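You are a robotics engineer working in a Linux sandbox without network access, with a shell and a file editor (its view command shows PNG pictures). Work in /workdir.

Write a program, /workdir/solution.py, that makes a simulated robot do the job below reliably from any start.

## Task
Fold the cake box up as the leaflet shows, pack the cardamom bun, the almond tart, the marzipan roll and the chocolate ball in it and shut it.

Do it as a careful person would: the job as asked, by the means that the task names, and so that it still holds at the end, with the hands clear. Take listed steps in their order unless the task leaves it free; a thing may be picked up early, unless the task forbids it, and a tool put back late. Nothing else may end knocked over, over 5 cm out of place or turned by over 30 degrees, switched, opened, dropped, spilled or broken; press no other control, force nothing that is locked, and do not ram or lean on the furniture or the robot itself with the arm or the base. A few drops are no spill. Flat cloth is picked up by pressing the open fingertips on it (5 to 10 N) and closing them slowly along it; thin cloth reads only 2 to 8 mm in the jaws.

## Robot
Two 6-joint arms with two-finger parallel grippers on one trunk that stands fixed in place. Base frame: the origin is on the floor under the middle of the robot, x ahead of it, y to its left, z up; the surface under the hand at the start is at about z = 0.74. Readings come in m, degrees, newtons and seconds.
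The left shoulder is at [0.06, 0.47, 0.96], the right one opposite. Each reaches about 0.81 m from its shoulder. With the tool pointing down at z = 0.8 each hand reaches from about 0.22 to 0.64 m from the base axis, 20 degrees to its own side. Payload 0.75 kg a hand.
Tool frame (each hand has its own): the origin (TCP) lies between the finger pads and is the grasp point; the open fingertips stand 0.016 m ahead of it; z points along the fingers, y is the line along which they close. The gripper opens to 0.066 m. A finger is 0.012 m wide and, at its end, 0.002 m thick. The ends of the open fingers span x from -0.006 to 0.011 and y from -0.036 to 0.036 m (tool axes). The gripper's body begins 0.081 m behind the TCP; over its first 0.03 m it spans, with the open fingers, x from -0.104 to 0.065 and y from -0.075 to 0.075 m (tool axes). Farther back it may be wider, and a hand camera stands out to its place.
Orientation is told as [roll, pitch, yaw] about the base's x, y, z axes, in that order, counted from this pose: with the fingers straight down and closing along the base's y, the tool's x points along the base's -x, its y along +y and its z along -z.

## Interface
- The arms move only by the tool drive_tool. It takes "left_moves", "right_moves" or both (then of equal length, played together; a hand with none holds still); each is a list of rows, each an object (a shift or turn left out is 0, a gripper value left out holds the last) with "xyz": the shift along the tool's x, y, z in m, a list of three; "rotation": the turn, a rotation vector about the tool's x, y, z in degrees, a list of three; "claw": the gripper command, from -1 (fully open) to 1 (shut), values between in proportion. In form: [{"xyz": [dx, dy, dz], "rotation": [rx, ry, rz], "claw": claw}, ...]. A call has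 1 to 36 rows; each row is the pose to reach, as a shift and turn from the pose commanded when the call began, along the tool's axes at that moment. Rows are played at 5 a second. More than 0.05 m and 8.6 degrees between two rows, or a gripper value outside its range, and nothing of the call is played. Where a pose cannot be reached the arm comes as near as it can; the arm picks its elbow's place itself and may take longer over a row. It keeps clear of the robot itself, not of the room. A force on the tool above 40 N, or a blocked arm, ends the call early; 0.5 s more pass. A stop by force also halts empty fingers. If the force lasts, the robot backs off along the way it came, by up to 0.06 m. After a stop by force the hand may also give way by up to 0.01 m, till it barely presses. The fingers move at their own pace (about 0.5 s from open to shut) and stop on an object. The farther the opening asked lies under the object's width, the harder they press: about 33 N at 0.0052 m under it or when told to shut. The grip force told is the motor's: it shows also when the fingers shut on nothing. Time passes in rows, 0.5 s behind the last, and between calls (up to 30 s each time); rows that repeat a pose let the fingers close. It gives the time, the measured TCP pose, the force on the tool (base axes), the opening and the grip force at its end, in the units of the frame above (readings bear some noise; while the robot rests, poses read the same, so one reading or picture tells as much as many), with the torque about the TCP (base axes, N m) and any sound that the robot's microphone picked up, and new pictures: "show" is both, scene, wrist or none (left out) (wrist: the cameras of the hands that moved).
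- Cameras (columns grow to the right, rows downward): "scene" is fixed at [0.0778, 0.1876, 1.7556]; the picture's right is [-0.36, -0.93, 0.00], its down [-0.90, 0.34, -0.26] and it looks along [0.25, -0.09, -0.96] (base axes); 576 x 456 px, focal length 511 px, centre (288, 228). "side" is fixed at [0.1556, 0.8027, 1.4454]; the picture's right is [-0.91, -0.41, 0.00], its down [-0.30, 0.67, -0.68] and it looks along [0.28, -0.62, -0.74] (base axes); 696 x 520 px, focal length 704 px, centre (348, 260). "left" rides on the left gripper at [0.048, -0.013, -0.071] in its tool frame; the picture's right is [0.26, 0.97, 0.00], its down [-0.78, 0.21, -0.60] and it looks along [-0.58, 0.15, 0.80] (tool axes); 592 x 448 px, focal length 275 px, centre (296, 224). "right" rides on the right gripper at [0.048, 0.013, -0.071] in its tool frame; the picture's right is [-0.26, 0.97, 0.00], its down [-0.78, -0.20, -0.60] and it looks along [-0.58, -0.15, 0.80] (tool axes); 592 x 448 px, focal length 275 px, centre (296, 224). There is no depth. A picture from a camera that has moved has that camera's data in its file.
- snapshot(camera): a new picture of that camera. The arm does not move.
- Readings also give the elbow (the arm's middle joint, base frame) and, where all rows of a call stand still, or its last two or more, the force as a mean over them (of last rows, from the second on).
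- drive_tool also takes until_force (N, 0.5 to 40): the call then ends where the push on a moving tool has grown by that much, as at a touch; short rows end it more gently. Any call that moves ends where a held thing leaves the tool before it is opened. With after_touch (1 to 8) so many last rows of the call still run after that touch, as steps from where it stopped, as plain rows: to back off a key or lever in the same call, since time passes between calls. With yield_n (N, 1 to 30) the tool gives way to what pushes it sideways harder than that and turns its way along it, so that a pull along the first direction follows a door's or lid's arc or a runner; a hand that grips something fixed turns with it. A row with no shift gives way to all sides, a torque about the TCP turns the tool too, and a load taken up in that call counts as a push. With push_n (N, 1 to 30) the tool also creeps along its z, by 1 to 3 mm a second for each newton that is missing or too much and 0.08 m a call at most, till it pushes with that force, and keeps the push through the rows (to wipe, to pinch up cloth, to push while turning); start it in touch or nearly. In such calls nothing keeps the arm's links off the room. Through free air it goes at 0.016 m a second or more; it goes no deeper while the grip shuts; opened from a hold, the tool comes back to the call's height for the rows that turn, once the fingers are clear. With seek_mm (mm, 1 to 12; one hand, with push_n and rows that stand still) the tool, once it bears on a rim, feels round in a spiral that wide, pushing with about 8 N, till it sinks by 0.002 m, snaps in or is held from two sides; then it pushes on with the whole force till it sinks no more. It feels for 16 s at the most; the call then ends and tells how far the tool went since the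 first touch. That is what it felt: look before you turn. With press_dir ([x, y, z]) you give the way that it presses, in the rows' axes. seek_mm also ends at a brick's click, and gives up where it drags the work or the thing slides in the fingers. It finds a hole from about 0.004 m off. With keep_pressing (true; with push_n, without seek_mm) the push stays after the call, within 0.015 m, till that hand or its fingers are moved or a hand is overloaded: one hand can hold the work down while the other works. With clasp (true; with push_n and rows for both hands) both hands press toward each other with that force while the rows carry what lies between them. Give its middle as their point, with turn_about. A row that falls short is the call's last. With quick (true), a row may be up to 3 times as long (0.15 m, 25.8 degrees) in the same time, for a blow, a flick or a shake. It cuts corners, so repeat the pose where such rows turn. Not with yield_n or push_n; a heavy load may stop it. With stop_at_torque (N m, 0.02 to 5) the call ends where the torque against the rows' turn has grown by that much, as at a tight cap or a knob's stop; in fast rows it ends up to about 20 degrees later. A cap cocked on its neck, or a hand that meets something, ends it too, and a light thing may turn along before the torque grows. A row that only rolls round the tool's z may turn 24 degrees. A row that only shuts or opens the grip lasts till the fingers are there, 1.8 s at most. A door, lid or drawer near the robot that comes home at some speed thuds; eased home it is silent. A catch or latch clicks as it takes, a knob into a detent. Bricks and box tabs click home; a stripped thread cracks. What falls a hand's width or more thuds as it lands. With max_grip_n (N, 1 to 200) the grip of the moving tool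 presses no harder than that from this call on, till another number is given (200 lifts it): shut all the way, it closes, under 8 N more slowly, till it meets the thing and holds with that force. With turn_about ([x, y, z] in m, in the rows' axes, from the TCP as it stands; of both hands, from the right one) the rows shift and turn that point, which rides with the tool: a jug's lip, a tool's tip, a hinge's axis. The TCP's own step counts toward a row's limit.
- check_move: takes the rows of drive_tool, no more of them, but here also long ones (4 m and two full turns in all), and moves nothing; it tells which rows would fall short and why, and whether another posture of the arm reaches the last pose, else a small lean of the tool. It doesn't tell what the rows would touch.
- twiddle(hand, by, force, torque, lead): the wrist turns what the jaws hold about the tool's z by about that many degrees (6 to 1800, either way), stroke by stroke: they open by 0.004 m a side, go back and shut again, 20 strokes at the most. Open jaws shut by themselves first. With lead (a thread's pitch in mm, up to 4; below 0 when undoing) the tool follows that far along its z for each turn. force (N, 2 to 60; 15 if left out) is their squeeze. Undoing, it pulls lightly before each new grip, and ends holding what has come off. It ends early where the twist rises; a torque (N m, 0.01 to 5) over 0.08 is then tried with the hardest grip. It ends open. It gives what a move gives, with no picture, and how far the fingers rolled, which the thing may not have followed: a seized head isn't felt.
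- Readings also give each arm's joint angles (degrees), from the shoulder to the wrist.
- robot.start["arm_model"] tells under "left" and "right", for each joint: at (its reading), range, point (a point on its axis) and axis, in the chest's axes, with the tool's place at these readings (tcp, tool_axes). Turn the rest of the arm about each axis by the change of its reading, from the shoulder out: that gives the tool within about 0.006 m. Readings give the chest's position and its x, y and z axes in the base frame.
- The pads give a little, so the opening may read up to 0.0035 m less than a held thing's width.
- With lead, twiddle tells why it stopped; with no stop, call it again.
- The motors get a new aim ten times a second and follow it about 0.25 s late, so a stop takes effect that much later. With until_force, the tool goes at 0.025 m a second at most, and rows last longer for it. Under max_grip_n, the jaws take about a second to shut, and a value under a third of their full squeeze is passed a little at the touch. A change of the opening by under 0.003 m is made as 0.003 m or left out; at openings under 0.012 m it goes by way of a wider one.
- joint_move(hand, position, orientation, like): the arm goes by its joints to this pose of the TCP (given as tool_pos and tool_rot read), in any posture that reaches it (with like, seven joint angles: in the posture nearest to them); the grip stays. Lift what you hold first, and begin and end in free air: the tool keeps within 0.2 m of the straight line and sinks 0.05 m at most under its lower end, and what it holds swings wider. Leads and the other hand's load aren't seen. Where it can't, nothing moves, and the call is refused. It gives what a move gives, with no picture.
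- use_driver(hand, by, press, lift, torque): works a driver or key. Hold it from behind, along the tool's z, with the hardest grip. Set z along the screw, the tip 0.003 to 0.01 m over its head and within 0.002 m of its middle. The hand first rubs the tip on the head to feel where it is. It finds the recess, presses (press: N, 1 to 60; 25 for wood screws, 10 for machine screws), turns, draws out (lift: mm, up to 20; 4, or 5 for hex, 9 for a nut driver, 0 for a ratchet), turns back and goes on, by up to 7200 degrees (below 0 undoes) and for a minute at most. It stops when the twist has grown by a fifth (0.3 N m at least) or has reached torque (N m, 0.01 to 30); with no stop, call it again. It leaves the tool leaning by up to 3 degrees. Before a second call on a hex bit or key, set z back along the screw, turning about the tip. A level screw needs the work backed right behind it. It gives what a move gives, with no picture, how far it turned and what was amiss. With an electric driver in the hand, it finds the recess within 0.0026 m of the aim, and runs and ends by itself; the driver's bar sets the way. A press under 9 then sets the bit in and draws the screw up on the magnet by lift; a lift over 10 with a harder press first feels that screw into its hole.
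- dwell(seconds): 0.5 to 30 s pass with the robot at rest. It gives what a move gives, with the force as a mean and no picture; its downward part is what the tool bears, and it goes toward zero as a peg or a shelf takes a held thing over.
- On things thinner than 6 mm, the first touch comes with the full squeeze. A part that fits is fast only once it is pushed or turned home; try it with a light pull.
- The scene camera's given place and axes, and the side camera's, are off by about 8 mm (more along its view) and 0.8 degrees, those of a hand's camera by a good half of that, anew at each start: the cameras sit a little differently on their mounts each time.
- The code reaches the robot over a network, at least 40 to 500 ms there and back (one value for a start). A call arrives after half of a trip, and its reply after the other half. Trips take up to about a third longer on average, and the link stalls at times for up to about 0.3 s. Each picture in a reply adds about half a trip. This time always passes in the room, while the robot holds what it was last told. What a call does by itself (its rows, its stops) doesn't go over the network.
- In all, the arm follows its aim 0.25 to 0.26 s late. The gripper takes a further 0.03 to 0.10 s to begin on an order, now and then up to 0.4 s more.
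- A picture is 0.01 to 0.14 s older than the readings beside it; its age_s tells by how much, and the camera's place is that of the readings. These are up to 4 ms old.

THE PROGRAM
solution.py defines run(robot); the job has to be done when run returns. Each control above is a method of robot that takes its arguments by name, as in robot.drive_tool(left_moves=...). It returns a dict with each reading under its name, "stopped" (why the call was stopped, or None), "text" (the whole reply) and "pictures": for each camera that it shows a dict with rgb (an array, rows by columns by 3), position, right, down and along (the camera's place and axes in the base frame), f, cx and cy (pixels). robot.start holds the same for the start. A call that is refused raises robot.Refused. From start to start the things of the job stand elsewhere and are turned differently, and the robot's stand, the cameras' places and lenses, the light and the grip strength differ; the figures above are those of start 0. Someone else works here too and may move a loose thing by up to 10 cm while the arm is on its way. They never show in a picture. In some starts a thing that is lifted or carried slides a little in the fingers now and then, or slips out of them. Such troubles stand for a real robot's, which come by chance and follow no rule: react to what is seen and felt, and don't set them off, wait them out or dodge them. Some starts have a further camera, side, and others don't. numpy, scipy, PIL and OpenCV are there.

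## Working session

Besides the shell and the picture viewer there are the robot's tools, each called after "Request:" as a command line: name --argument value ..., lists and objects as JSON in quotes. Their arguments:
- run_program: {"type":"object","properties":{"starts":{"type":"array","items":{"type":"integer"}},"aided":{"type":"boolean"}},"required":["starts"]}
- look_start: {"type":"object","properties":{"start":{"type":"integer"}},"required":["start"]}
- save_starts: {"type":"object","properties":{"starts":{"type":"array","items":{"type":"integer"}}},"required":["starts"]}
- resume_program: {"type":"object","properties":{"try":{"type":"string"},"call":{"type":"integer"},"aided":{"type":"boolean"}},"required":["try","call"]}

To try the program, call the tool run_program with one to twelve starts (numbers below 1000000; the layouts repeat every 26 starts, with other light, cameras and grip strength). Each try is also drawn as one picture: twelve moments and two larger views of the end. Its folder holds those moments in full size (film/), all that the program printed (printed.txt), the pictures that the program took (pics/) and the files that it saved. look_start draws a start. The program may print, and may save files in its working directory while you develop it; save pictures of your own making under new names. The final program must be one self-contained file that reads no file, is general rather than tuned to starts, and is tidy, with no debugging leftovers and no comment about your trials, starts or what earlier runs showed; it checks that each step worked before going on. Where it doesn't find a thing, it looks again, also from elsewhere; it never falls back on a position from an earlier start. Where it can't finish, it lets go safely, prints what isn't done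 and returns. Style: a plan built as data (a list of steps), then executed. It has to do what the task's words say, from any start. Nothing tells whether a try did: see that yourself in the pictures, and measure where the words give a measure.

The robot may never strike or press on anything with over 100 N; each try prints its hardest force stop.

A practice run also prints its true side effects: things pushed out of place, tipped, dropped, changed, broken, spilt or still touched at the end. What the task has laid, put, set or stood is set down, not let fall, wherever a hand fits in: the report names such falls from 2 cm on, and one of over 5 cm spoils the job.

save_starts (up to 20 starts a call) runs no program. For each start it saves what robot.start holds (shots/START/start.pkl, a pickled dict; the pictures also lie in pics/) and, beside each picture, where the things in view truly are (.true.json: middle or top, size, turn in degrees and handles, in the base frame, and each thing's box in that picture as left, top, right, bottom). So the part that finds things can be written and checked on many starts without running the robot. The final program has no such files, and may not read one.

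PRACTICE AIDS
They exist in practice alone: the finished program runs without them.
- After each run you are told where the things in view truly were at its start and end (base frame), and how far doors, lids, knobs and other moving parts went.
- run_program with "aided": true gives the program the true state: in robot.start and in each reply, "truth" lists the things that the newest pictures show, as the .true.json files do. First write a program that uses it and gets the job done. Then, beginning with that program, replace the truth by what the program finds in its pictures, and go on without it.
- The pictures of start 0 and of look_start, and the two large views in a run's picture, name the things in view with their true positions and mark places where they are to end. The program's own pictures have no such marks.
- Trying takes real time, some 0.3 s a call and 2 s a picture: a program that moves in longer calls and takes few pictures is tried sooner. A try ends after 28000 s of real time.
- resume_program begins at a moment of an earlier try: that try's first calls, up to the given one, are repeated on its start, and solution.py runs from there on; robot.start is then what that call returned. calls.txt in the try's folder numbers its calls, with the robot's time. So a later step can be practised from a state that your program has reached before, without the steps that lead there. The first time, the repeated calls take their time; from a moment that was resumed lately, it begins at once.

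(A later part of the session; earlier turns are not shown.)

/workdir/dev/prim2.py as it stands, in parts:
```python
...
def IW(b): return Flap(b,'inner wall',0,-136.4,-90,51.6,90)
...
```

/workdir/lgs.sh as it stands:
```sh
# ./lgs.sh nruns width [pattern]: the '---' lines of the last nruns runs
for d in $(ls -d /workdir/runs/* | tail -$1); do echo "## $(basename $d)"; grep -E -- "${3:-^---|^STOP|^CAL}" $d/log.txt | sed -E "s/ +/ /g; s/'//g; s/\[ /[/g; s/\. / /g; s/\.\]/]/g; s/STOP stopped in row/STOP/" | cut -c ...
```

```bash
cd /workdir; ls runs | tail -4; ./lgs.sh 3 170 '^---'
```

```text
061_start48
062_start28
062_start45
062_start48
## 062_start28
--- 81 rs 9 n14 a-2.5 2.0:-0.47 | -0.2/8 1.8 -0.5/7 -0.8/8 -1.1/7 -10.4/0 F 29 22 23 23 22 4.1 => 4.1
--- 118 rs 8 n24 a-2.6 2.4:-0.39 | 0.4/6 2.0 0.1/7 -0.2/8 -0.5/7 -1.7/6 -2.0/6 -4.4/6 F 31 23 23 23 23 26 22 40.7 => 17.8
--- 155 again D10 -0/7 | 60/5 58/5 57/5 55/6 54/6 52/6 F n15 22 18 19 18 20 23 21 22 68.1 => 36.9
--- 184 again D18 -1/4 | 54/4 36/3 16/4 13/7 9/7 9/6 F n14 19 17 18 18 21 22 25 19 135.9 => 79.0
--- 234 rlw 9 n14 a-2.3 2.0:-0.62 | -1.5/8 2.0 -1.8/7 -2.1/7 -2.4/8 -3.0/8 -8.7/0 F 31 22 21 22 20 13 10.8 => 10.8
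--- 271 again D6 0/7 | 51/6 51/5 50/7 49/4 48/6 47/8 F n18 19 20 20 15 17 21 28 25 60.5 => 32.0
--- 300 again D19 4/7 | 60/5 55/3 51/4 33/1 9/6 3/8 F n16 24 19 14 12 13 17 X X 136.8 => 77.5
--- 335 lf 9 n18 a-2.5 2.6:-1.08 | 1.1/8 2.5 1.1/7 0.5/7 0.2/8 -0.4/8 -1.0/8 -1.6/7 F 15 13 20 19 19 18 16 39.6 => 16.5
--- 368 again D10 0/5 | 53/7 52/5 51/4 50/0 49/0 46/0 F n27 12 17 16 X X X 15 12 71.7 => 39.0
--- 405 again D22 -2/6 | 51/5 37/2 20/4 16/3 18/0 15/0 F n33 21 22 20 16 X X X 16 150.1 => 95.1
--- 447 ls 9 n24 a-3.0 2.3:-0.62 | -1.4/8 2.0 -1.7/7 -2.0/7 -2.3/7 -12.2/0 F 16 13 21 21 17 3.7 => 3.7
--- 482 ls 8 n23 a-3.0 2.3:-0.77 | -1.7/7 1.9 -2.0/7 -2.3/7 -2.9/8 -3.2/7 -3.8/7 -4.1/6 F 13 16 16 21 20 19 14 39.5 => 16.3
--- 513 again D10 -1/7 | 59/4 58/7 58/5 54/1 53/0 52/0 F n20 11 16 20 19 X 17 17 14 21.5 => 21.5
--- 548 again D11 -4/8 | 56/6 55/7 54/4 53/6 51/6 50/7 F n20 17 15 18 17 16 14 15 13 71.4 => 39.0
--- 581 again D19 -3/5 | 55/4 46/3 28/0 17/4 18/0 14/0 F n17 9 13 20 18 X X X 12 131.4 => 73.8
--- 618 llw 9 n23 a-2.6 2.1:-0.42 | -3.0/7 2.2 -3.3/7 -3.6/8 -3.9/8 -4.2/7 -4.5/8 -4.8/8 F 14 12 16 13 15 10 9 38.5 => 15.8
--- 649 again D9 -3/4 | 50/6 50/4 49/6 47/7 46/0 46/0 F n22 18 15 14 15 X 14 12 23 57.6 => 30.5
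--- 682 again D18 -5/5 | 52/6 50/5 46/4 25/2 3/5 3/5 F n25 18 20 18 15 8 X X X 134.8 => 76.1
--- 724 iw 9 n15 a-1.8 2.2:-0.59 | 3.8/8 1.6 3.5/7 3.2/7 2.6/7 2.0/7 -8.8/0 F 21 24 24 24 24 23 3.0 => 3.0
--- 759 iw 8 n16 a-2.4 1.9:-0.69 | 0.2/7 1.7 -0.1/6 -0.4/7 -0.7/6 -1.0/7 -1.9/6 -2.5/7 F 26 26 23 22 23 22 25 48.8 => 15.0
--- 809 fold 153 D42 w20 21.0/9 z3.0 t39.7 F28 F n16 10 12 16 18 15 14 12 11 16 | 149.6 => 88.3 -18.1 [398 219]
--- 844 fold 153 D42 w20 21.0/3 z3.7 t40.1 F22 F n14 18 17 17 15 19 16 19 16 22 | 145.7 => 86.6 -11.9 [389 218]
--- 871 left back ear 0 -18 97 80 | 124 76 8/3 F n21 24 12 16 X 26 => 70.6 76.5 [369 194] -5
--- 909 left front ear 1 -18 100 82 | 150 75 6/0 F n18 14 17 26 21 21 => 85.6 74.5 [381 218] 6
--- 943 right back ear 0 -12 95 75 | 144 73 4/0 F n14 20 20 22 11 13 => 82.6 72.0 [366 221] 2
--- 966 right front ear 1 -12 96 77 | 146 73 4/0 F n16 12 25 21 13 19 => 83.6 72.6 [378 228] -3
--- 989 done
## 062_start45
--- 69 rs 9 n17 a-2.0 1.9:-1.08 | 0.6/7 2.0 0.2/7 -0.2/7 -8.3/0 F 27 24 24 23 0.2 => 0.2
--- 96 rs 8 n15 a-2.2 2.0:-0.73 | 0.2/6 1.9 -0.2/7 -0.2/6 -1.3/7 -8.7/0 F 31 23 23 22 21 3.5 => 3.5
--- 135 rs 11 n20 a-2.4 2.1:-0.50 | 0.6/9 1.9 0.2/10 -0.2/10 -0.5/10 -5.7/7 -7.2/4 -7.2/4 F 31 24 22 23 24 23 23 35.3 => 9.8
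--- 174 again D6 0/6 | 58/5 58/7 57/5 56/6 55/4 52/6 F n16 21 19 20 22 20 22 20 18 54.8 => 27.2
--- 203 again D13 -0/6 | 59/7 56/6 53/4 50/5 32/0 7/6 F n16 22 13 20 22 21 13 20 31 135.6 => 73.7
--- 247 rlw 9 n21 a-2.6 2.0:-0.60 | -1.3/7 2.1 -1.3/7 -1.6/7 -2.0/7 -2.4/7 -11.2/0 F 36 24 24 22 22 19 8.1 => 8.1
--- 280 again D5 1/7 | 51/6 51/4 50/7 49/5 48/7 47/5 F n17 21 21 20 17 15 20 28 25 56.6 => 28.0
--- 309 again D17 -1/6 | 54/4 51/5 47/6 45/7 42/5 39/6 F n14 19 16 18 13 19 21 30 26 88.6 => 48.0
--- 340 again D22 -4/4 | 38/5 27/5 23/5 15/5 13/4 10/4 F n20 21 21 20 16 13 26 X 26 155.7 => 89.5
--- 382 lf 9 n22 a-2.4 2.0:-0.35 | 0.3/7 2.2 -0.1/7 -0.5/8 -9.3/0 F 17 22 15 18 0.1 => 0.1
--- 435 lf 8 n20 a-3.8 2.8:-1.19 | 0.3/7 2.9 -1.2/6 -1.6/7 -1.9/7 -2.3/7 -2.7/7 -1.9/0 F 23 16 23 18 16 19 -6 10.6 => 10.6
--- 470 again D6 -8/4 | 42/7 42/6 42/7 42/6 42/6 42/6 F n34 15 17 20 X X X X 12 47.6 => 21.3
--- 503 again D13 1/7 | 54/4 53/5 51/4 49/4 49/0 45/0 F n27 19 17 23 23 X X 16 16 68.3 => 36.0
--- 534 again D22 -2/3 | 51/4 40/1 22/5 21/3 20/0 17/0 F n20 14 13 16 20 X X X 14 134.3 => 72.9
--- 582 ls 9 n23 a-3.3 2.8:-0.83 | -1.3/8 2.5 -1.3/7 -1.6/7 -2.0/7 -2.4/8 -10.1/0 F 16 19 15 17 17 15 7.6 => 7.6
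--- 621 again D5 0/4 | 57/7 57/6 56/5 56/7 55/4 54/8 F n15 9 12 17 20 19 16 13 15 54.2 => 26.6
--- 656 again D13 -2/6 | 58/4 56/7 54/4 55/0 51/0 51/0 F n21 13 15 18 X X 16 11 20 61.4 => 32.0
--- 696 again D15 -0/5 | 59/5 56/6 42/1 18/0 13/3 13/0 F n17 10 13 18 21 20 X X X 122.5 => 66.5
--- 733 llw 9 n22 a-3.2 2.7:-0.35 | -1.3/7 2.2 -1.6/7 -1.6/7 -2.0/8 -3.1/6 -6.8/0 F 15 13 15 14 X 12 7.8 => 7.8
--- 777 again D5 -0/4 | 50/4 49/6 48/6 48/3 46/0 42/0 F n28 16 16 19 X X X 6 9 19.6 => 19.6
--- 812 again D12 -1/5 | 53/8 52/5 51/6 51/0 48/0 47/0 F n33 23 25 19 X X 10 7 11 59.9 => 30.4
--- 847 again D18 -0/5 | 56/5 53/7 50/0 51/0 46/0 45/0 F n27 19 16 17 X X 12 10 12 84.2 => 42.0
--- 884 again D22 -4/4 | 41/4 27/1 20/4 19/2 18/0 14/0 F n23 18 15 16 X X X 11 11 133.0 => 74.1
--- 923 iw 9 n12 a-1.9 2.1:-1.37 | 2.9/7 1.8 2.9/7 2.1/7 1.7/8 0.6/8 -0.8/7 -1.6/8 F 24 23 21 22 22 24 22 45.4 => 11.3
--- 969 fold 153 D38 w18 19.2/4 z3.4 t40.3 F25 F n18 11 12 18 15 13 14 15 14 15 | 145.0 => 85.2 -8.2 [400 220]
--- 1004 fold 156 D42 w18 20.0/7 z3.1 t39.8 F23 F n16 7 13 16 19 18 12 14 13 16 | 154.8 => 91.0 -30.7 [406 220]
--- 1041 fold 153 D42 w20 21.5/6 z4.3 t41.0 F20 F n14 18 17 18 17 18 15 18 22 16 | 145.4 => 86.0 -8.8 [400 222]
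--- 1072 left back ear 0 -31 95 81 | 147 75 4/0 F n23 29 12 15 27 27 => 83.5 78.7 [389 218] -4
--- 1097 left front ear 1 -24 101 81 | 153 73 5/0 F n18 17 14 22 25 25 => 86.9 73.7 [382 219] -3
--- 1133 right back ear 0 -9 94 74 | 142 71 6/0 F n17 20 23 22 12 12 => 80.3 71.1 [370 218] 2
--- 1158 right front ear 1 -9 96 75 | 147 72 4/0 F n16 12 26 23 12 19 => 83.0 71.1 [381 224] -1
--- 1181 done
## 062_start48
--- 75 rs 9 n19 a-1.7 2.1:-0.63 | 1.1/6 2.0 0.7/5 0.4/8 -10.1/0 F 29 23 23 21 0.1 => 0.1
--- 98 rs 8 n17 a-1.9 1.9:-0.91 | 0.4/8 1.5 -0.5/6 -2.1/6 -9.2/0 F 29 22 22 22 0.0 => 0.1
--- 125 rs 11 n18 a-1.9 2.0:-0.68 | 0.1/9 1.9 -0.2/10 -0.2/9 -8.5/0 F 28 24 24 24 0.0 => 0.0
--- 160 rs 9 n18 a-2.2 2.4:0.55 | 1.4/6 2.2 1.1/10 0.1/7 -0.2/10 -8.9/0 F 29 24 23 24 20 4.4 => 4.4
--- 207 rs 8 n19 a-2.8 2.7:-0.89 | 0.1/9 2.1 -0.2/7 -0.9/6 -2.5/5 -3.4/8 -3.7/8 -4.1/6 F 36 25 24 23 25 23 21 39.8 => 14.8
--- 253 again D9 1/7 | 60/4 59/4 58/6 57/6 55/3 54/5 F n21 30 22 21 19 19 23 23 24 65.6 => 26.0
--- 312 again D13 -3/3 | 50/4 29/3 12/4 8/4 3/13 3/12 F n15 22 17 19 19 22 20 22 23 130.5 => 103.7
--- 373 rlw 9 n16 a-1.9 2.0:-1.37 | -0.2/8 1.8 -0.5/8 -0.8/6 -1.1/5 -1.8/8 -2.1/6 -3.1/9 F 27 21 21 22 19 20 25 38.4 => 15.0
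--- 412 again D9 4/6 | 57/12 55/6 54/4 52/6 50/3 48/6 F n23 18 26 22 18 13 22 29 23 74.4 => 38.8
--- 443 again D22 -5/4 | 40/2 26/5 22/5 15/6 12/5 10/5 F n20 23 18 17 14 13 32 X X 153.6 => 88.3
--- 488 lf 9 n31 a-2.9 2.5:-1.01 | 2.9/5 2.6 -1.6/10 -1.9/9 -2.3/8 -2.3/7 -2.9/6 -6.4/0 F 26 20 14 18 X X 14 10.0 => 10.0
--- 521 again D6 -1/7 | 50/6 49/4 52/0 45/0 47/0 42/0 F n27 14 14 20 X 19 X 16 15 10.8 => 10.8
--- 552 again D6 1/7 | 52/6 51/4 50/5 57/0 47/0 49/0 F n22 11 13 18 21 X 19 X 14 16.5 => 16.5
--- 585 again D10 1/6 | 53/4 52/5 53/0 51/0 46/0 47/0 F n28 20 14 17 X X 18 X 11 17.6 => 17.6
--- 624 again D11 0/7 | 53/3 52/4 53/0 49/0 44/0 45/0 F n28 19 13 17 X X 16 X 12 18.3 => 18.3
--- 657 again D11 0/6 | 53/4 52/4 58/0 48/0 50/0 44/0 F n25 16 14 16 X 21 X 17 20 18.8 => 18.8
--- 692 again D11 1/7 | 55/4 53/6 52/5 56/0 51/0 45/0 F n35 21 17 23 23 X X 15 17 22.8 => 22.8
--- 729 again D14 -1/7 | 54/4 52/4 53/0 52/0 49/0 43/0 F n34 20 16 19 X X X 16 14 23.6 => 23.6
--- 766 again D14 -2/4 | 52/7 51/4 49/6 48/0 46/0 41/0 F n27 14 15 19 22 X X 16 14 27.2 => 27.2
--- 804 ls 9 n24 a-3.0 2.4:-0.46 | -2.1/9 1.6 -2.5/8 -11.1/0 F 16 16 17 0.0 => 0.0
--- 829 ls 8 n24 a-3.2 2.0:-0.50 | -1.2/8 1.8 -7.6/2 F 20 15 0.6 => 0.6
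--- 875 ls 11 n23 a-3.4 2.1:-0.59 | -4.4/10 1.7 -4.7/9 -5.0/9 -5.3/9 -5.7/9 -11.1/0 F 15 15 18 17 14 10 6.4 => 6.4
--- 914 ls 9 n23 a-3.5 2.1:-0.42 | -5.0/9 2.0 -5.0/8 -5.3/7 -5.7/7 -6.0/10 -7.3/9 -7.6/9 F 15 13 17 19 18 11 11 39.8 => 15.3
--- 949 again D9 -3/6 | 57/4 56/6 55/4 54/4 53/4 52/5 F n29 22 18 19 15 11 13 11 16 59.1 => 29.5
--- 988 again D14 -6/7 | 54/4 52/10 50/4 47/6 21/1 2/27 F n25 20 15 19 13 11 7 X X 130.0 => 70.1
--- 1034 llw 9 n30 a-3.0 2.0:-0.93 | -1.5/9 1.2 -1.8/8 -9.5/0 F 25 9 13 0.5 => 0.7
--- 1075 llw 8 n32 a-3.3 2.1:-0.94 | -2.4/9 1.7 -2.7/7 -3.1/6 -3.4/6 -3.7/10 -4.0/8 -4.7/6 F 20 10 13 15 11 6 7 38.8 => 14.3
--- 1108 again D9 -2/8 | 50/6 50/5 49/3 48/0 48/0 47/0 F n28 14 15 X X 10 9 7 13 24.0 => 24.0
--- 1143 again D14 -2/10 | 53/3 57/4 58/0 53/0 53/0 53/0 F n32 19 17 X X 10 11 9 17 23.9 => 23.9
--- 1180 again D14 -8/6 | 47/7 52/7 52/7 49/0 48/0 48/0 F n31 22 17 X X 9 12 10 24 24.5 => 24.5
--- 1221 again D15 -3/8 | 52/4 51/6 49/4 47/5 44/5 42/5 F n24 14 13 17 13 9 14 12 -7 130.6 => 65.6
--- 1270 iw 9 n13 a-4.3 3.0:-0.50 | 3.3/8 2.4 3.0/7 2.6/5 2.3/8 1.7/7 0.1/6 -1.2/7 F 28 25 23 24 23 21 26 45.7 => 10.8
--- 1320 fold 153 D41 w19 18.2/6 z1.4 t40.4 F24 F n27 13 17 18 12 12 12 8 10 13 | 143.8 => 84.9 -6.1 [403 217]
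--- 1357 fold 156 D42 w18 19.2/6 z1.6 t40.1 F26 F n19 9 13 17 15 14 12 13 7 17 | 148.9 => 88.2 -17.8 [411 217]
--- 1402 fold 153 D42 w20 20.8/6 z3.5 t40.2 F25 F n23 26 21 20 20 21 14 18 20 24 | 148.5 => 87.3 -16.2 [402 216]
--- 1435 left back ear 0 -18 92 81 | 146 74 5/0 F n17 21 9 15 36 20 => 82.8 72.8 [390 212] -2
--- 1462 left front ear 1 -14 103 80 | 128 77 7/0 F n23 20 18 25 X 19 => 72.7 76.6 [373 245] 3
--- 1502 right back ear 0 -16 95 75 | 143 72 6/0 F n20 22 24 22 11 15 => 81.0 71.5 [365 223] 1
--- 1531 right front ear 1 -13 96 76 | 141 74 6/0 F n21 15 27 23 10 18 => 79.9 72.7 [372 225] 0
--- 1554 done
```

```bash
cd /workdir
ls runs/062_start45 | tail -20; ls runs/062_start45/pics | tail -8; cat dev/prim2.py | head -30
```

```text
667.ck
69.ck
696.ck
733.ck
744.ck
777.ck
812.ck
847.ck
884.ck
923.ck
934.ck
96.ck
969.ck
calls.txt
film
film.png
log.txt
pics
printed.txt
solution.py
955_left.json
955_left.png
959_left.json
959_left.png
960_scene.json
960_scene.png
971_scene.json
971_scene.png
def borne(A):
    u=unit((A.p-SH[A.h])*[1,1,0]); return A.F[2]+np.clip(.3*(A.F@u),-4,4)
def bear(b,h,pose,N):
    "press with feedback; pose(n) gives the way point; returns the feed-forward that gives N"
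    A=b.arm[h]; n=N*.85
    for i in range(7):
        r=b.go(**{h:[pose(n)]},hold=1)
        if r['stopped']: n*=.7; continue
        e=N+3-borne(A)
        if abs(e)<3.5 or e>0 and np.linalg.norm(A.F)>31: break
        n=np.clip(n+np.clip(e*1.1,-8,9),3,58)
    return n
def seat(b,f,N,d,th=-3.0,w=.066):
    R=f.O(th); p=f.at(d,3); o=-f.sg*w/2
    b.jgo(**{f.h:(p+[0,0,.07]-R[:,1]*o,R,w)})
    b.go(**{f.h:[(p+[0,0,.01],R,None,None,o)]},free=True,hold=1)
    b.go(**{f.h:[(p,R,None,None,o)]},vel=.004)
    return bear(b,f.h,lambda n:(p,R,None,f.F(0,-n),o),N)
def stroke(b,f,rows,n,pull,**kw):
    s=unit((f.at(0,0)-SH[f.h])*[1,1,0])@b.B@f.u
    way=[(f.at(d,3),f.O(th),None if g is None else g/1000,f.F(-pull,-n*np.interp(th,[8,25],[1,.88+.12*s])),-f.sg*w/2000) for d,th,w,g in rows]
    return b.go(**{f.h:way},vel=.04,w=8.01,**kw)
def nudge(A,n,N): e=N-borne(A); return np.clip(n+np.clip(np.sign(e)*max(0,abs(e)-4)*.6,-5,5),3,58)
def IW(b): return Flap(b,'inner wall',0,-136.4,-90,51.6,90)
def short(f): return ''.join(k[0] for k in f.name.split())
def first4(b,f,N=25,G=10,D=4,stops=(10,21,32)):
    A=b.arm[f.h]; L=f.L; w=min(66,L+D+5); w1=L+D; a=-1.3; n=seat(b,f,N-3,-D,a,w/1000)
    drop=lambda: -np.radians(tilt(b,f))*w; tq=lambda: A.T@A.R[:,0]*f.sg
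    T0=tq(); o=[]
    for i in range(12):
```

View /workdir/runs/062_start45/film.png

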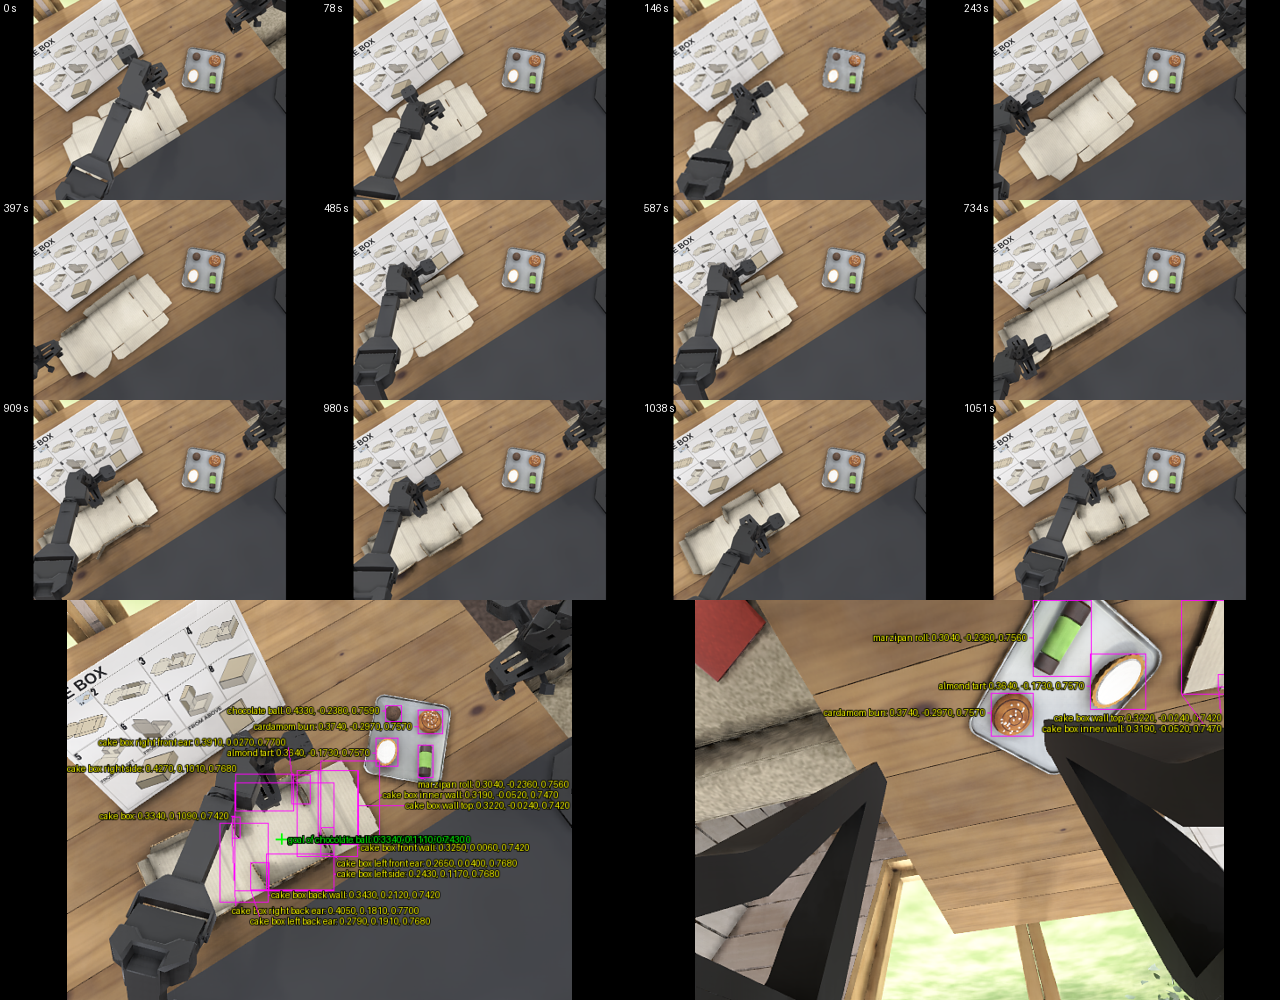

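```bash
cd /workdir; ls v | head -40; cat dev/crop.py; cat dev/mont.py; ls runs/062_start45/film; ls runs/062_start45/pics | sort -n | tail -6; tail -5 runs/062_start45/calls.txt
```

```text
a.png
b.png
fits.pkl
fits2.pkl
m0.png
m1.png
import sys,os
from PIL import Image, ImageDraw
x0,y0,x1,y1,k,cols=map(int,sys.argv[1:7]); F=sys.argv[7:]; W,H=(x1-x0)*k,(y1-y0)*k
M=Image.new('RGB',(W*cols,H*((len(F)+cols-1)//cols)))
for i,f in enumerate(F):
    im=Image.open(f).convert('RGB').crop((x0,y0,x1,y1)).resize((W,H),Image.BICUBIC); ImageDraw.Draw(im).text((3,3),os.path.basename(f),fill=(255,0,0)); M.paste(im,((i%cols)*W,(i//cols)*H))
M.save('/workdir/v/a.png')
import sys,os
from PIL import Image, ImageDraw
def mont(files,out='v/a.png',cols=None,W=592):
    cols=cols or (3 if len(files)>4 else 2 if len(files)>1 else 1)
    H=int(W*0.77); rows=(len(files)+cols-1)//cols
    M=Image.new('RGB',(W*cols,H*rows))
    for i,f in enumerate(files):
        im=Image.open(f).convert('RGB'); k=min(W/im.width,H/im.height); im=im.resize((int(im.width*k),int(im.height*k)),Image.LANCZOS)
        ImageDraw.Draw(im).text((3,3),os.path.basename(f),fill=(255,0,0)); M.paste(im,((i%cols)*W,(i//cols)*H))
    M.save(out)
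if __name__=='__main__':
    a=sys.argv[1:]; W=592; cols=None
    if a[0].isdigit(): W=int(a.pop(0))
    if a[0].isdigit(): cols=int(a.pop(0))
    mont(a,W=W,cols=cols)
00_0s.png
01_78s.png
02_146s.png
03_243s.png
04_397s.png
05_485s.png
06_587s.png
07_734s.png
08_909s.png
09_980s.png
10_1038s.png
11_1051s.png
1206_scene.json
1206_scene.png
1217_scene.json
1217_scene.png
1218_scene.json
1218_scene.png
1177 1047.8 s drive_tool
1178 1048.0 s check_move
1179 1050.6 s drive_tool
1180 1050.7 s snapshot
1181 1050.8 s snapshot
```

```bash
cd /workdir; for d in runs/04[4678]* runs/05[0-3]*; do echo "## $d"; grep -E -- '^---' $d/log.txt | grep -E 'landed|arc|unlean|down|close|squeeze|pull|open|under|over|h25|h62|r92|r120|r150|r165|drag|lift|gripped|back [0-9]|push|wall' | grep -v ear | sed -E "s/ +/ /g; s/\[ /[/g; s/\. / /g; s/\.\]/]/g" | cut -c5-120; done | head -120
```

```text
## runs/044_start19
777 front wall 56.3/10 z2.7 t-0.1 F18 | 55.6/10 z4.2 t19.2 F15 18.7 | 6.3/6 z4.5 t39.6 F8 0.5 => 5.3 [380 205]
818 landed 19 7 89 | 77 69 74 83 | [3 -111 26] 66.0/0 [-4 -10 7] box [335 108] -8 
820 arc60 54 7 89 | 74 69 77 83 | [-0 -75 53] 66.0/0 [-0 -6 -7] box [335 109] -8 
822 arc92 91 5 72 | 73 70 102 108 | [-1 -52 62] 66.0/0 [-4 -18 5] box [335 109] -8 
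824 unlean 98 11 65 | 72 73 124 122 | [-1 -52 65] 40.4/0 [6 19 6] box [335 110] -8 
826 down 95 8 72 | 73 73 118 119 | [-2 -49 64] 35.5/0 [-8 -22 -0] box [335 110] -9 
828 close 94 7 75 | 74 74 117 118 | [-1 -42 65] 20.4/0 [1 5 2] box [335 110] -9 
830 squeeze 96 8 74 | 76 75 121 121 | [-1 -50 63] 0.0/0 [-3 -10 1] box [336 113] -8 
832 open 85 8 81 | 75 73 100 106 | [-1 -51 66] 25.5/0 [4 9 2] box [336 113] -8 
## runs/046_start19
807 gripped 0 1 82 | 83 84 76 79 | [-0 -144 34] 10.2/0 [-1 -2 2] box [336 109] -8 
809 lift 48 1 71 | 80 82 78 80 | [-0 -98 75] 6.9/10 [-7 -21 2] box [336 109] -8 
811 back 22 1 77 | 80 82 77 79 | [-1 -124 100] 39.6/0 [-1 -3 -8] box [336 110] -8 
815 landed 22 1 77 | 80 82 77 79 | [1 -113 26] 65.5/0 [-4 -10 6] box [336 110] -8 
817 arc60 54 1 77 | 78 81 79 81 | [-1 -76 55] 66.0/1 [-1 -7 -7] box [336 110] -8 
819 arc85 82 1 77 | 77 80 87 88 | [-2 -59 63] 65.8/1 [-4 -17 5] box [336 111] -8 
821 unlean 91 6 94 | 79 80 92 93 | [-3 -60 55] 40.0/0 [-8 -28 13] box [336 111] -8 
823 down 90 6 110 | 81 82 90 90 | [-2 -60 45] 34.9/25 [3 11 34] box [336 111] -8 
825 close 90 10 116 | 83 83 90 90 | [-2 -63 42] 30.0/15 [5 24 14] box [336 111] -8 
827 squeeze 90 14 121 | 84 84 90 90 | [-2 -66 41] 23.2/26 [0 12 16] box [336 111] -8 
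829 open 90 21 124 | 86 86 90 90 | [-2 -66 31] 26.8/2 [-5 -11 12] box [336 111] -8 
## runs/047_start19
807 gripped 0 1 82 | 83 84 76 79 | [-0 -144 34] 10.2/0 [-1 -2 2] box [336 109] -8 
809 lift 48 1 71 | 80 82 78 80 | [-0 -98 75] 6.9/10 [-7 -21 2] box [336 109] -8 
811 back 22 1 77 | 80 82 77 79 | [-1 -124 99] 39.4/0 [-1 -3 -8] box [336 110] -8 
815 landed 22 1 77 | 80 82 77 79 | [1 -113 26] 65.5/0 [-4 -11 6] box [336 110] -8 
817 arc60 52 1 77 | 79 81 79 81 | [-2 -77 53] 66.0/1 [-1 -6 -7] box [336 110] -8 
819 arc85 82 1 77 | 77 80 87 88 | [-2 -59 63] 65.8/1 [-4 -17 6] box [336 111] -8 
821 unlean 91 3 94 | 80 80 96 97 | [-2 -57 56] 40.6/3 [-5 -17 15] box [336 111] -8 
823 down1 90 9 114 | 82 82 90 90 | [-2 -60 40] 37.4/0 [-1 3 20] box [336 111] -8 
825 down2 90 22 116 | 84 84 90 90 | [-2 -62 30] 31.9/12 [-4 -5 24] box [336 111] -8 
827 close1 90 36 119 | 86 86 90 90 | [-2 -67 22] 23.7/11 [4 20 5] box [336 111] -8 
829 close2 90 49 122 | 87 87 90 90 | [-2 -71 18] 14.5/3 [3 6 0] box [336 111] -8 
## runs/048_start19
807 gripped 0 1 82 | 83 84 76 79 | [-0 -144 34] 10.2/0 [-1 -2 2] box [336 109] -8 
809 lift 48 1 71 | 80 82 78 80 | [-0 -98 75] 6.9/10 [-7 -21 2] box [336 109] -8 
811 back 22 1 77 | 80 82 77 79 | [-1 -124 100] 39.6/0 [-1 -3 -8] box [336 110] -8 
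815 landed 22 1 77 | 80 82 77 79 | [1 -113 26] 65.5/0 [-4 -11 6] box [336 110] -8 
817 arc60 54 1 77 | 78 81 79 81 | [-2 -76 54] 66.0/1 [-1 -6 -6] box [336 110] -8 
819 arc85 81 1 77 | 77 80 87 88 | [-1 -59 63] 65.8/1 [-4 -17 5] box [336 111] -8 
821 unlean 92 3 94 | 80 80 97 98 | [-2 -57 56] 41.1/4 [-5 -18 14] box [336 111] -8 
823 down1 91 3 103 | 81 82 95 96 | [-1 -57 50] 39.9/9 [-1 3 28] box [336 111] -8 
825 down2 90 20 117 | 84 84 90 90 | [-1 -62 31] 32.3/13 [-0 9 24] box [336 111] -8 
827 close1 90 36 121 | 86 86 90 90 | [-1 -67 21] 23.2/9 [6 26 8] box [336 111] -8 
829 close2 90 51 121 | 87 87 90 90 | [-1 -72 15] 14.7/2 [4 9 1] box [336 110] -8 
831 squeeze 90 59 121 | 88 88 90 90 | [-1 -74 14] 8.3/23 [5 17 16] box [337 110] -8 
833 pull 90 60 120 | 88 88 90 90 | [-1 -74 14] 8.3/22 [0 6 22] box [337 110] -8 
835 open 86 36 98 | 88 88 89 89 | [-1 -60 10] 40.2/2 [-9 -26 2] box [336 94] -8 
## runs/050_start19
751 push 12 7 66 | 85 78 80 80 | [-3 -140 56] 0.0/22 [1 -1 -7] box [337 110] -9 
761 r150 0 0 42 | 85 78 80 80 | [-2 -78 17] 32.3/0 [1 2 5] box [337 111] -8 
763 r165 0 0 42 | 85 78 80 80 | [-0 -81 8] 22.3/0 [1 7 3] box [337 111] -8 
765 squeeze 0 0 42 | 85 78 80 80 | [1 -82 7] 0.0/22 [1 4 -1] box [337 111] -8 
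767 open 0 0 42 | 85 78 80 80 | [2 -81 11] 23.6/0 [-5 -14 -2] box [337 111] -9 
## runs/051_start19
751 push 13 7 63 | 85 78 80 80 | [-5 -141 41] 0.0/22 [-1 -4 -1] box [337 110] -9 
763 r150 5 10 155 | 85 78 82 82 | [-6 -77 16] 31.9/0 [-3 -8 7] box [337 111] -8 
765 r165 3 23 154 | 85 78 81 80 | [-6 -78 8] 22.3/0 [2 9 7] box [337 111] -8 
767 squeeze 9 8 89 | 80 77 81 80 | [-2 -80 5] 0.0/22 [5 16 -1] box [337 112] -9 
769 open 9 8 89 | 80 77 81 80 | [-3 -80 8] 23.6/0 [-6 -15 -2] box [337 112] -9 
## runs/052_start19
840 h25 21 10 44 | 82 86 64 78 | [-1 -145 63] 0.0/22 [1 -3 -9] box [336 108] -8 
842 h62 58 12 49 | 71 81 77 82 | [-5 -101 80] 24.9/0 [-6 -15 5] box [336 109] -8 
844 r92 76 10 71 | 71 80 84 86 | [-4 -73 67] 38.2/0 [-8 -17 13] box [336 109] -8 
## runs/053_start19
840 h25 22 11 44 | 81 86 64 78 | [-1 -144 65] 0.0/22 [3 3 -8] box [336 108] -8 
842 h62 58 12 50 | 71 81 77 82 | [-4 -101 81] 24.9/0 [-5 -14 4] box [336 109] -8 
844 r92 75 11 71 | 71 80 84 86 | [-4 -74 67] 38.5/0 [-7 -15 14] box [336 109] -8 
846 r120 85 9 70 | 72 80 97 88 | [-3 -64 66] 36.2/1 [-9 -15 21] box [336 109] -8 
848 r150 90 9 72 | 73 80 105 91 | [-3 -60 65] 28.1/4 [-8 -15 26] box [336 109] -8 
850 r165 91 10 75 | 75 80 108 93 | [-3 -59 63] 21.7/4 [-9 -18 28] box [336 109] -8 
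852 squeeze 95 35 46 | 78 78 119 122 | [-3 -62 61] 0.0/14 [-2 3 33] box [336 109] -8 
854 drag 95 33 49 | 78 78 122 121 | [-4 -62 61] 0.0/0 [4 13 6] box [336 109] -8 
```

```bash
cd /workdir; python3 - <<'E'
import cv2,json,numpy as np,glob
for s in (8,13):
    f=f'shots/{s}/pics/000_scene.png'; print(glob.glob(f'shots/{s}/pics/*'))
    break
E
python3 dev/mont.py 700 2 runs/062_start45/film/11_1051s.png runs/062_start28/film/11_*.png
```

```text
['shots/8/pics/000_scene.png', 'shots/8/pics/000_left.json', 'shots/8/pics/000_left.png', 'shots/8/pics/000_side.true.json', 'shots/8/pics/000_scene.json', 'shots/8/pics/000_scene.true.json', 'shots/8/pics/000_right.true.json', 'shots/8/pics/000_right.png', 'shots/8/pics/000_left.true.json', 'shots/8/pics/000_side.json', 'shots/8/pics/000_right.json', 'shots/8/pics/000_side.png']
```

```bash
cd /workdir; for d in runs/05[4-9]* runs/060*; do grep -E -- '^--- .*(iw|inner)' $d/log.txt | sed -E "s/ +/ /g; s/'//g" | cut -c5-175 | sed "s/^/$(basename $d) /"; done | head -40; sed -n 30,100p dev/prim2.py | grep -A12 'def place'
```

```text
055_start28 iw 30 11 6 n45 a-7.6 T-4.7 -14.2/1 t-3.1 F1 => 0.4 0.1
055_start28 iw 28 9 4 n30 a-3.6 T-2.1 0.1/7 t-2.4 F30 |-0.2/8 F27 t2 |-0.5/7 F23 t7 5.1 |-1.1/8 F22 t12 5.9 |-1.4/8 F26 t18 6.8 |-2.3/7 F28 t27 8.8 |-5.6/8 F28 t40 11.8 => 20.5 0.3
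055_start50 iw 28 13 4 n36 a-4.4 T-2.8 -5.9/0 t-1.6 F2 => 0.3 0.3
055_start50 iw 22 7 4 n18 a-6.8 T-4.5 -17.1/6 t-3.5 F12 => 0.1 -0.1
055_start50 iw 30 11 6 n45 a-7.6 T-3.2 -6.2/0 t-3.0 F-0 => 0.0 -0.3
057_start28 iw 10 n26 a-3.9 T0.3 2.6:0.09 2.6:0.11 2.9:0.15 | -2.6/6 3.4 F28 |-7.4/0 F19 -8.7 => 0.5 0.5
057_start28 iw 8 n33 a-3.5 T0.7 2.2:-0.19 2.2:-0.19 2.9:-0.19 | -0.5/7 3.2 F29 |-1.4/7 F21 5.1 |-2.0/9 F24 6.4 |-2.9/8 F27 7.8 => 4.2 0.5
057_start28 iw 12 n33 a-3.6 T0.6 2.4:-0.16 2.7:-0.16 3.0:-0.17 | 1.0/13 3.0 F29 |0.1/10 F22 9.3 |-0.5/8 F24 10.9 |-1.7/6 F28 12.9 => 8.3 0.4
057_start45 iw 10 n23 a-1.8 T0.6 1.9:0.00 1.9:0.49 | 3.2/9 1.7 F27 |2.5/10 F20 4.5 |-6.8/0 F20 -18.6 => 0.0 0.4
057_start45 iw 8 n26 a-3.8 T0.6 2.4:-0.22 2.4:-0.11 2.7:-0.72 | 2.1/6 2.8 F27 |1.3/7 F20 5.0 |0.2/7 F21 6.3 |-6.4/0 F25 -28.0 => 0.3 0.5
057_start45 iw 12 n28 a-4.5 T0.6 2.3:-0.10 2.5:-0.13 2.7:-0.61 | -1.2/9 2.6 F28 |-2.4/7 F18 4.5 |-3.1/5 F23 5.3 |-8.7/0 F26 -27.1 => 1.0 0.5
057_start45 iw 10 n28 a-4.7 T0.6 2.2:0.16 2.3:0.02 2.7:-0.80 | -0.9/10 2.7 F27 |-1.6/7 F18 5.6 |-2.4/6 F22 6.8 |-3.5/4 F27 7.8 => 4.9 0.5
057_start48 iw 10 n28 a-4.8 T0.6 2.0:-0.20 2.2:-0.19 2.9:-0.14 | 1.1/8 2.7 F27 |0.1/9 F19 5.4 |-0.9/9 F21 6.9 |-8.5/0 F25 -25.2 => 3.2 0.4
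057_start48 iw 8 n28 a-4.7 T0.8 1.5:-0.38 1.7:0.14 2.0:-0.42 | 3.0/7 2.4 F25 |2.0/9 F20 8.1 |1.1/5 F21 9.8 |-0.5/6 F23 11.9 => 8.5 0.2
060_start45 783 iw 10 n24 a-2.3 T1.3 1.7:-0.59 2.0:-0.78 | 2.5/9 2.0 F28 |2.1/8 F25 4 |1.4/9 F23 4 |0.3/9 F25 4 => 3.2
060_start45 812 iw 8 n26 a-3.4 T1.2 1.8:-0.67 2.0:-0.60 | 0.3/7 2.0 F30 |-0.1/7 F25 7 |-0.5/8 F24 7 |-1.2/6 F27 8 => 5.7
060_start45 852 iw 12 n29 a-4.0 T1.3 1.6:-0.76 2.0:-0.66 | -0.5/5 2.7 F7 |-1.6/3 F26 9 |-2.0/2 F27 9 => 6.1
060_start45 883 iw 10 n26 a-3.7 T1.3 1.7:-0.80 2.2:-0.80 | -1.6/9 2.1 F21 |-2.0/10 F23 10 |-2.3/9 F25 10 |-3.1/9 F26 11 => 10.1
060_start48 821 iw 10 n27 a-3.8 T1.2 1.7:-0.62 2.1:-0.81 | 3.0/8 2.0 F30 |2.6/8 F23 4 |2.0/9 F24 5 |-8.9/0 F27 -27 => 1.8
060_start48 856 iw 8 n30 a-4.8 T1.2 1.7:-0.55 2.0:-0.67 | 0.7/7 2.2 F32 |-0.2/6 F23 5 |-0.6/10 F24 5 |-1.2/7 F26 5 => 4.9
060_start48 912 iw 12 n29 a-6.2 T0.7 2.6:-0.29 2.6:-0.27 | -0.2/10 2.8 F31 |-0.6/9 F23 9 |-0.9/9 F26 10 |-1.8/10 F26 10 => 9.5
def place(b,home,yaw=0,tol=.012):
    for i in range(3):
        if np.linalg.norm(b.c[:2]-home)<tol and abs(rvec(b.B)[2]-yaw)<7: return
        if b.ang('right side')>50: carry(b,home,yaw)
        else: drag(b,home,yaw,pt=(0,30),spin=90)
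def raise_(b,F,home,goal,yaw=0):
    for i in range(9):
        a=F(b).ang()
        if a>=goal: return True
        place(b,home,yaw,.016)
        if a<7: first4(b,F(b),G=(10,8,12)[i%3])
        elif a<55: again(b,F(b))
        else: fold(b,F(b),min(160,max(140,goal+66+(3 if a>80 else 0))))
```

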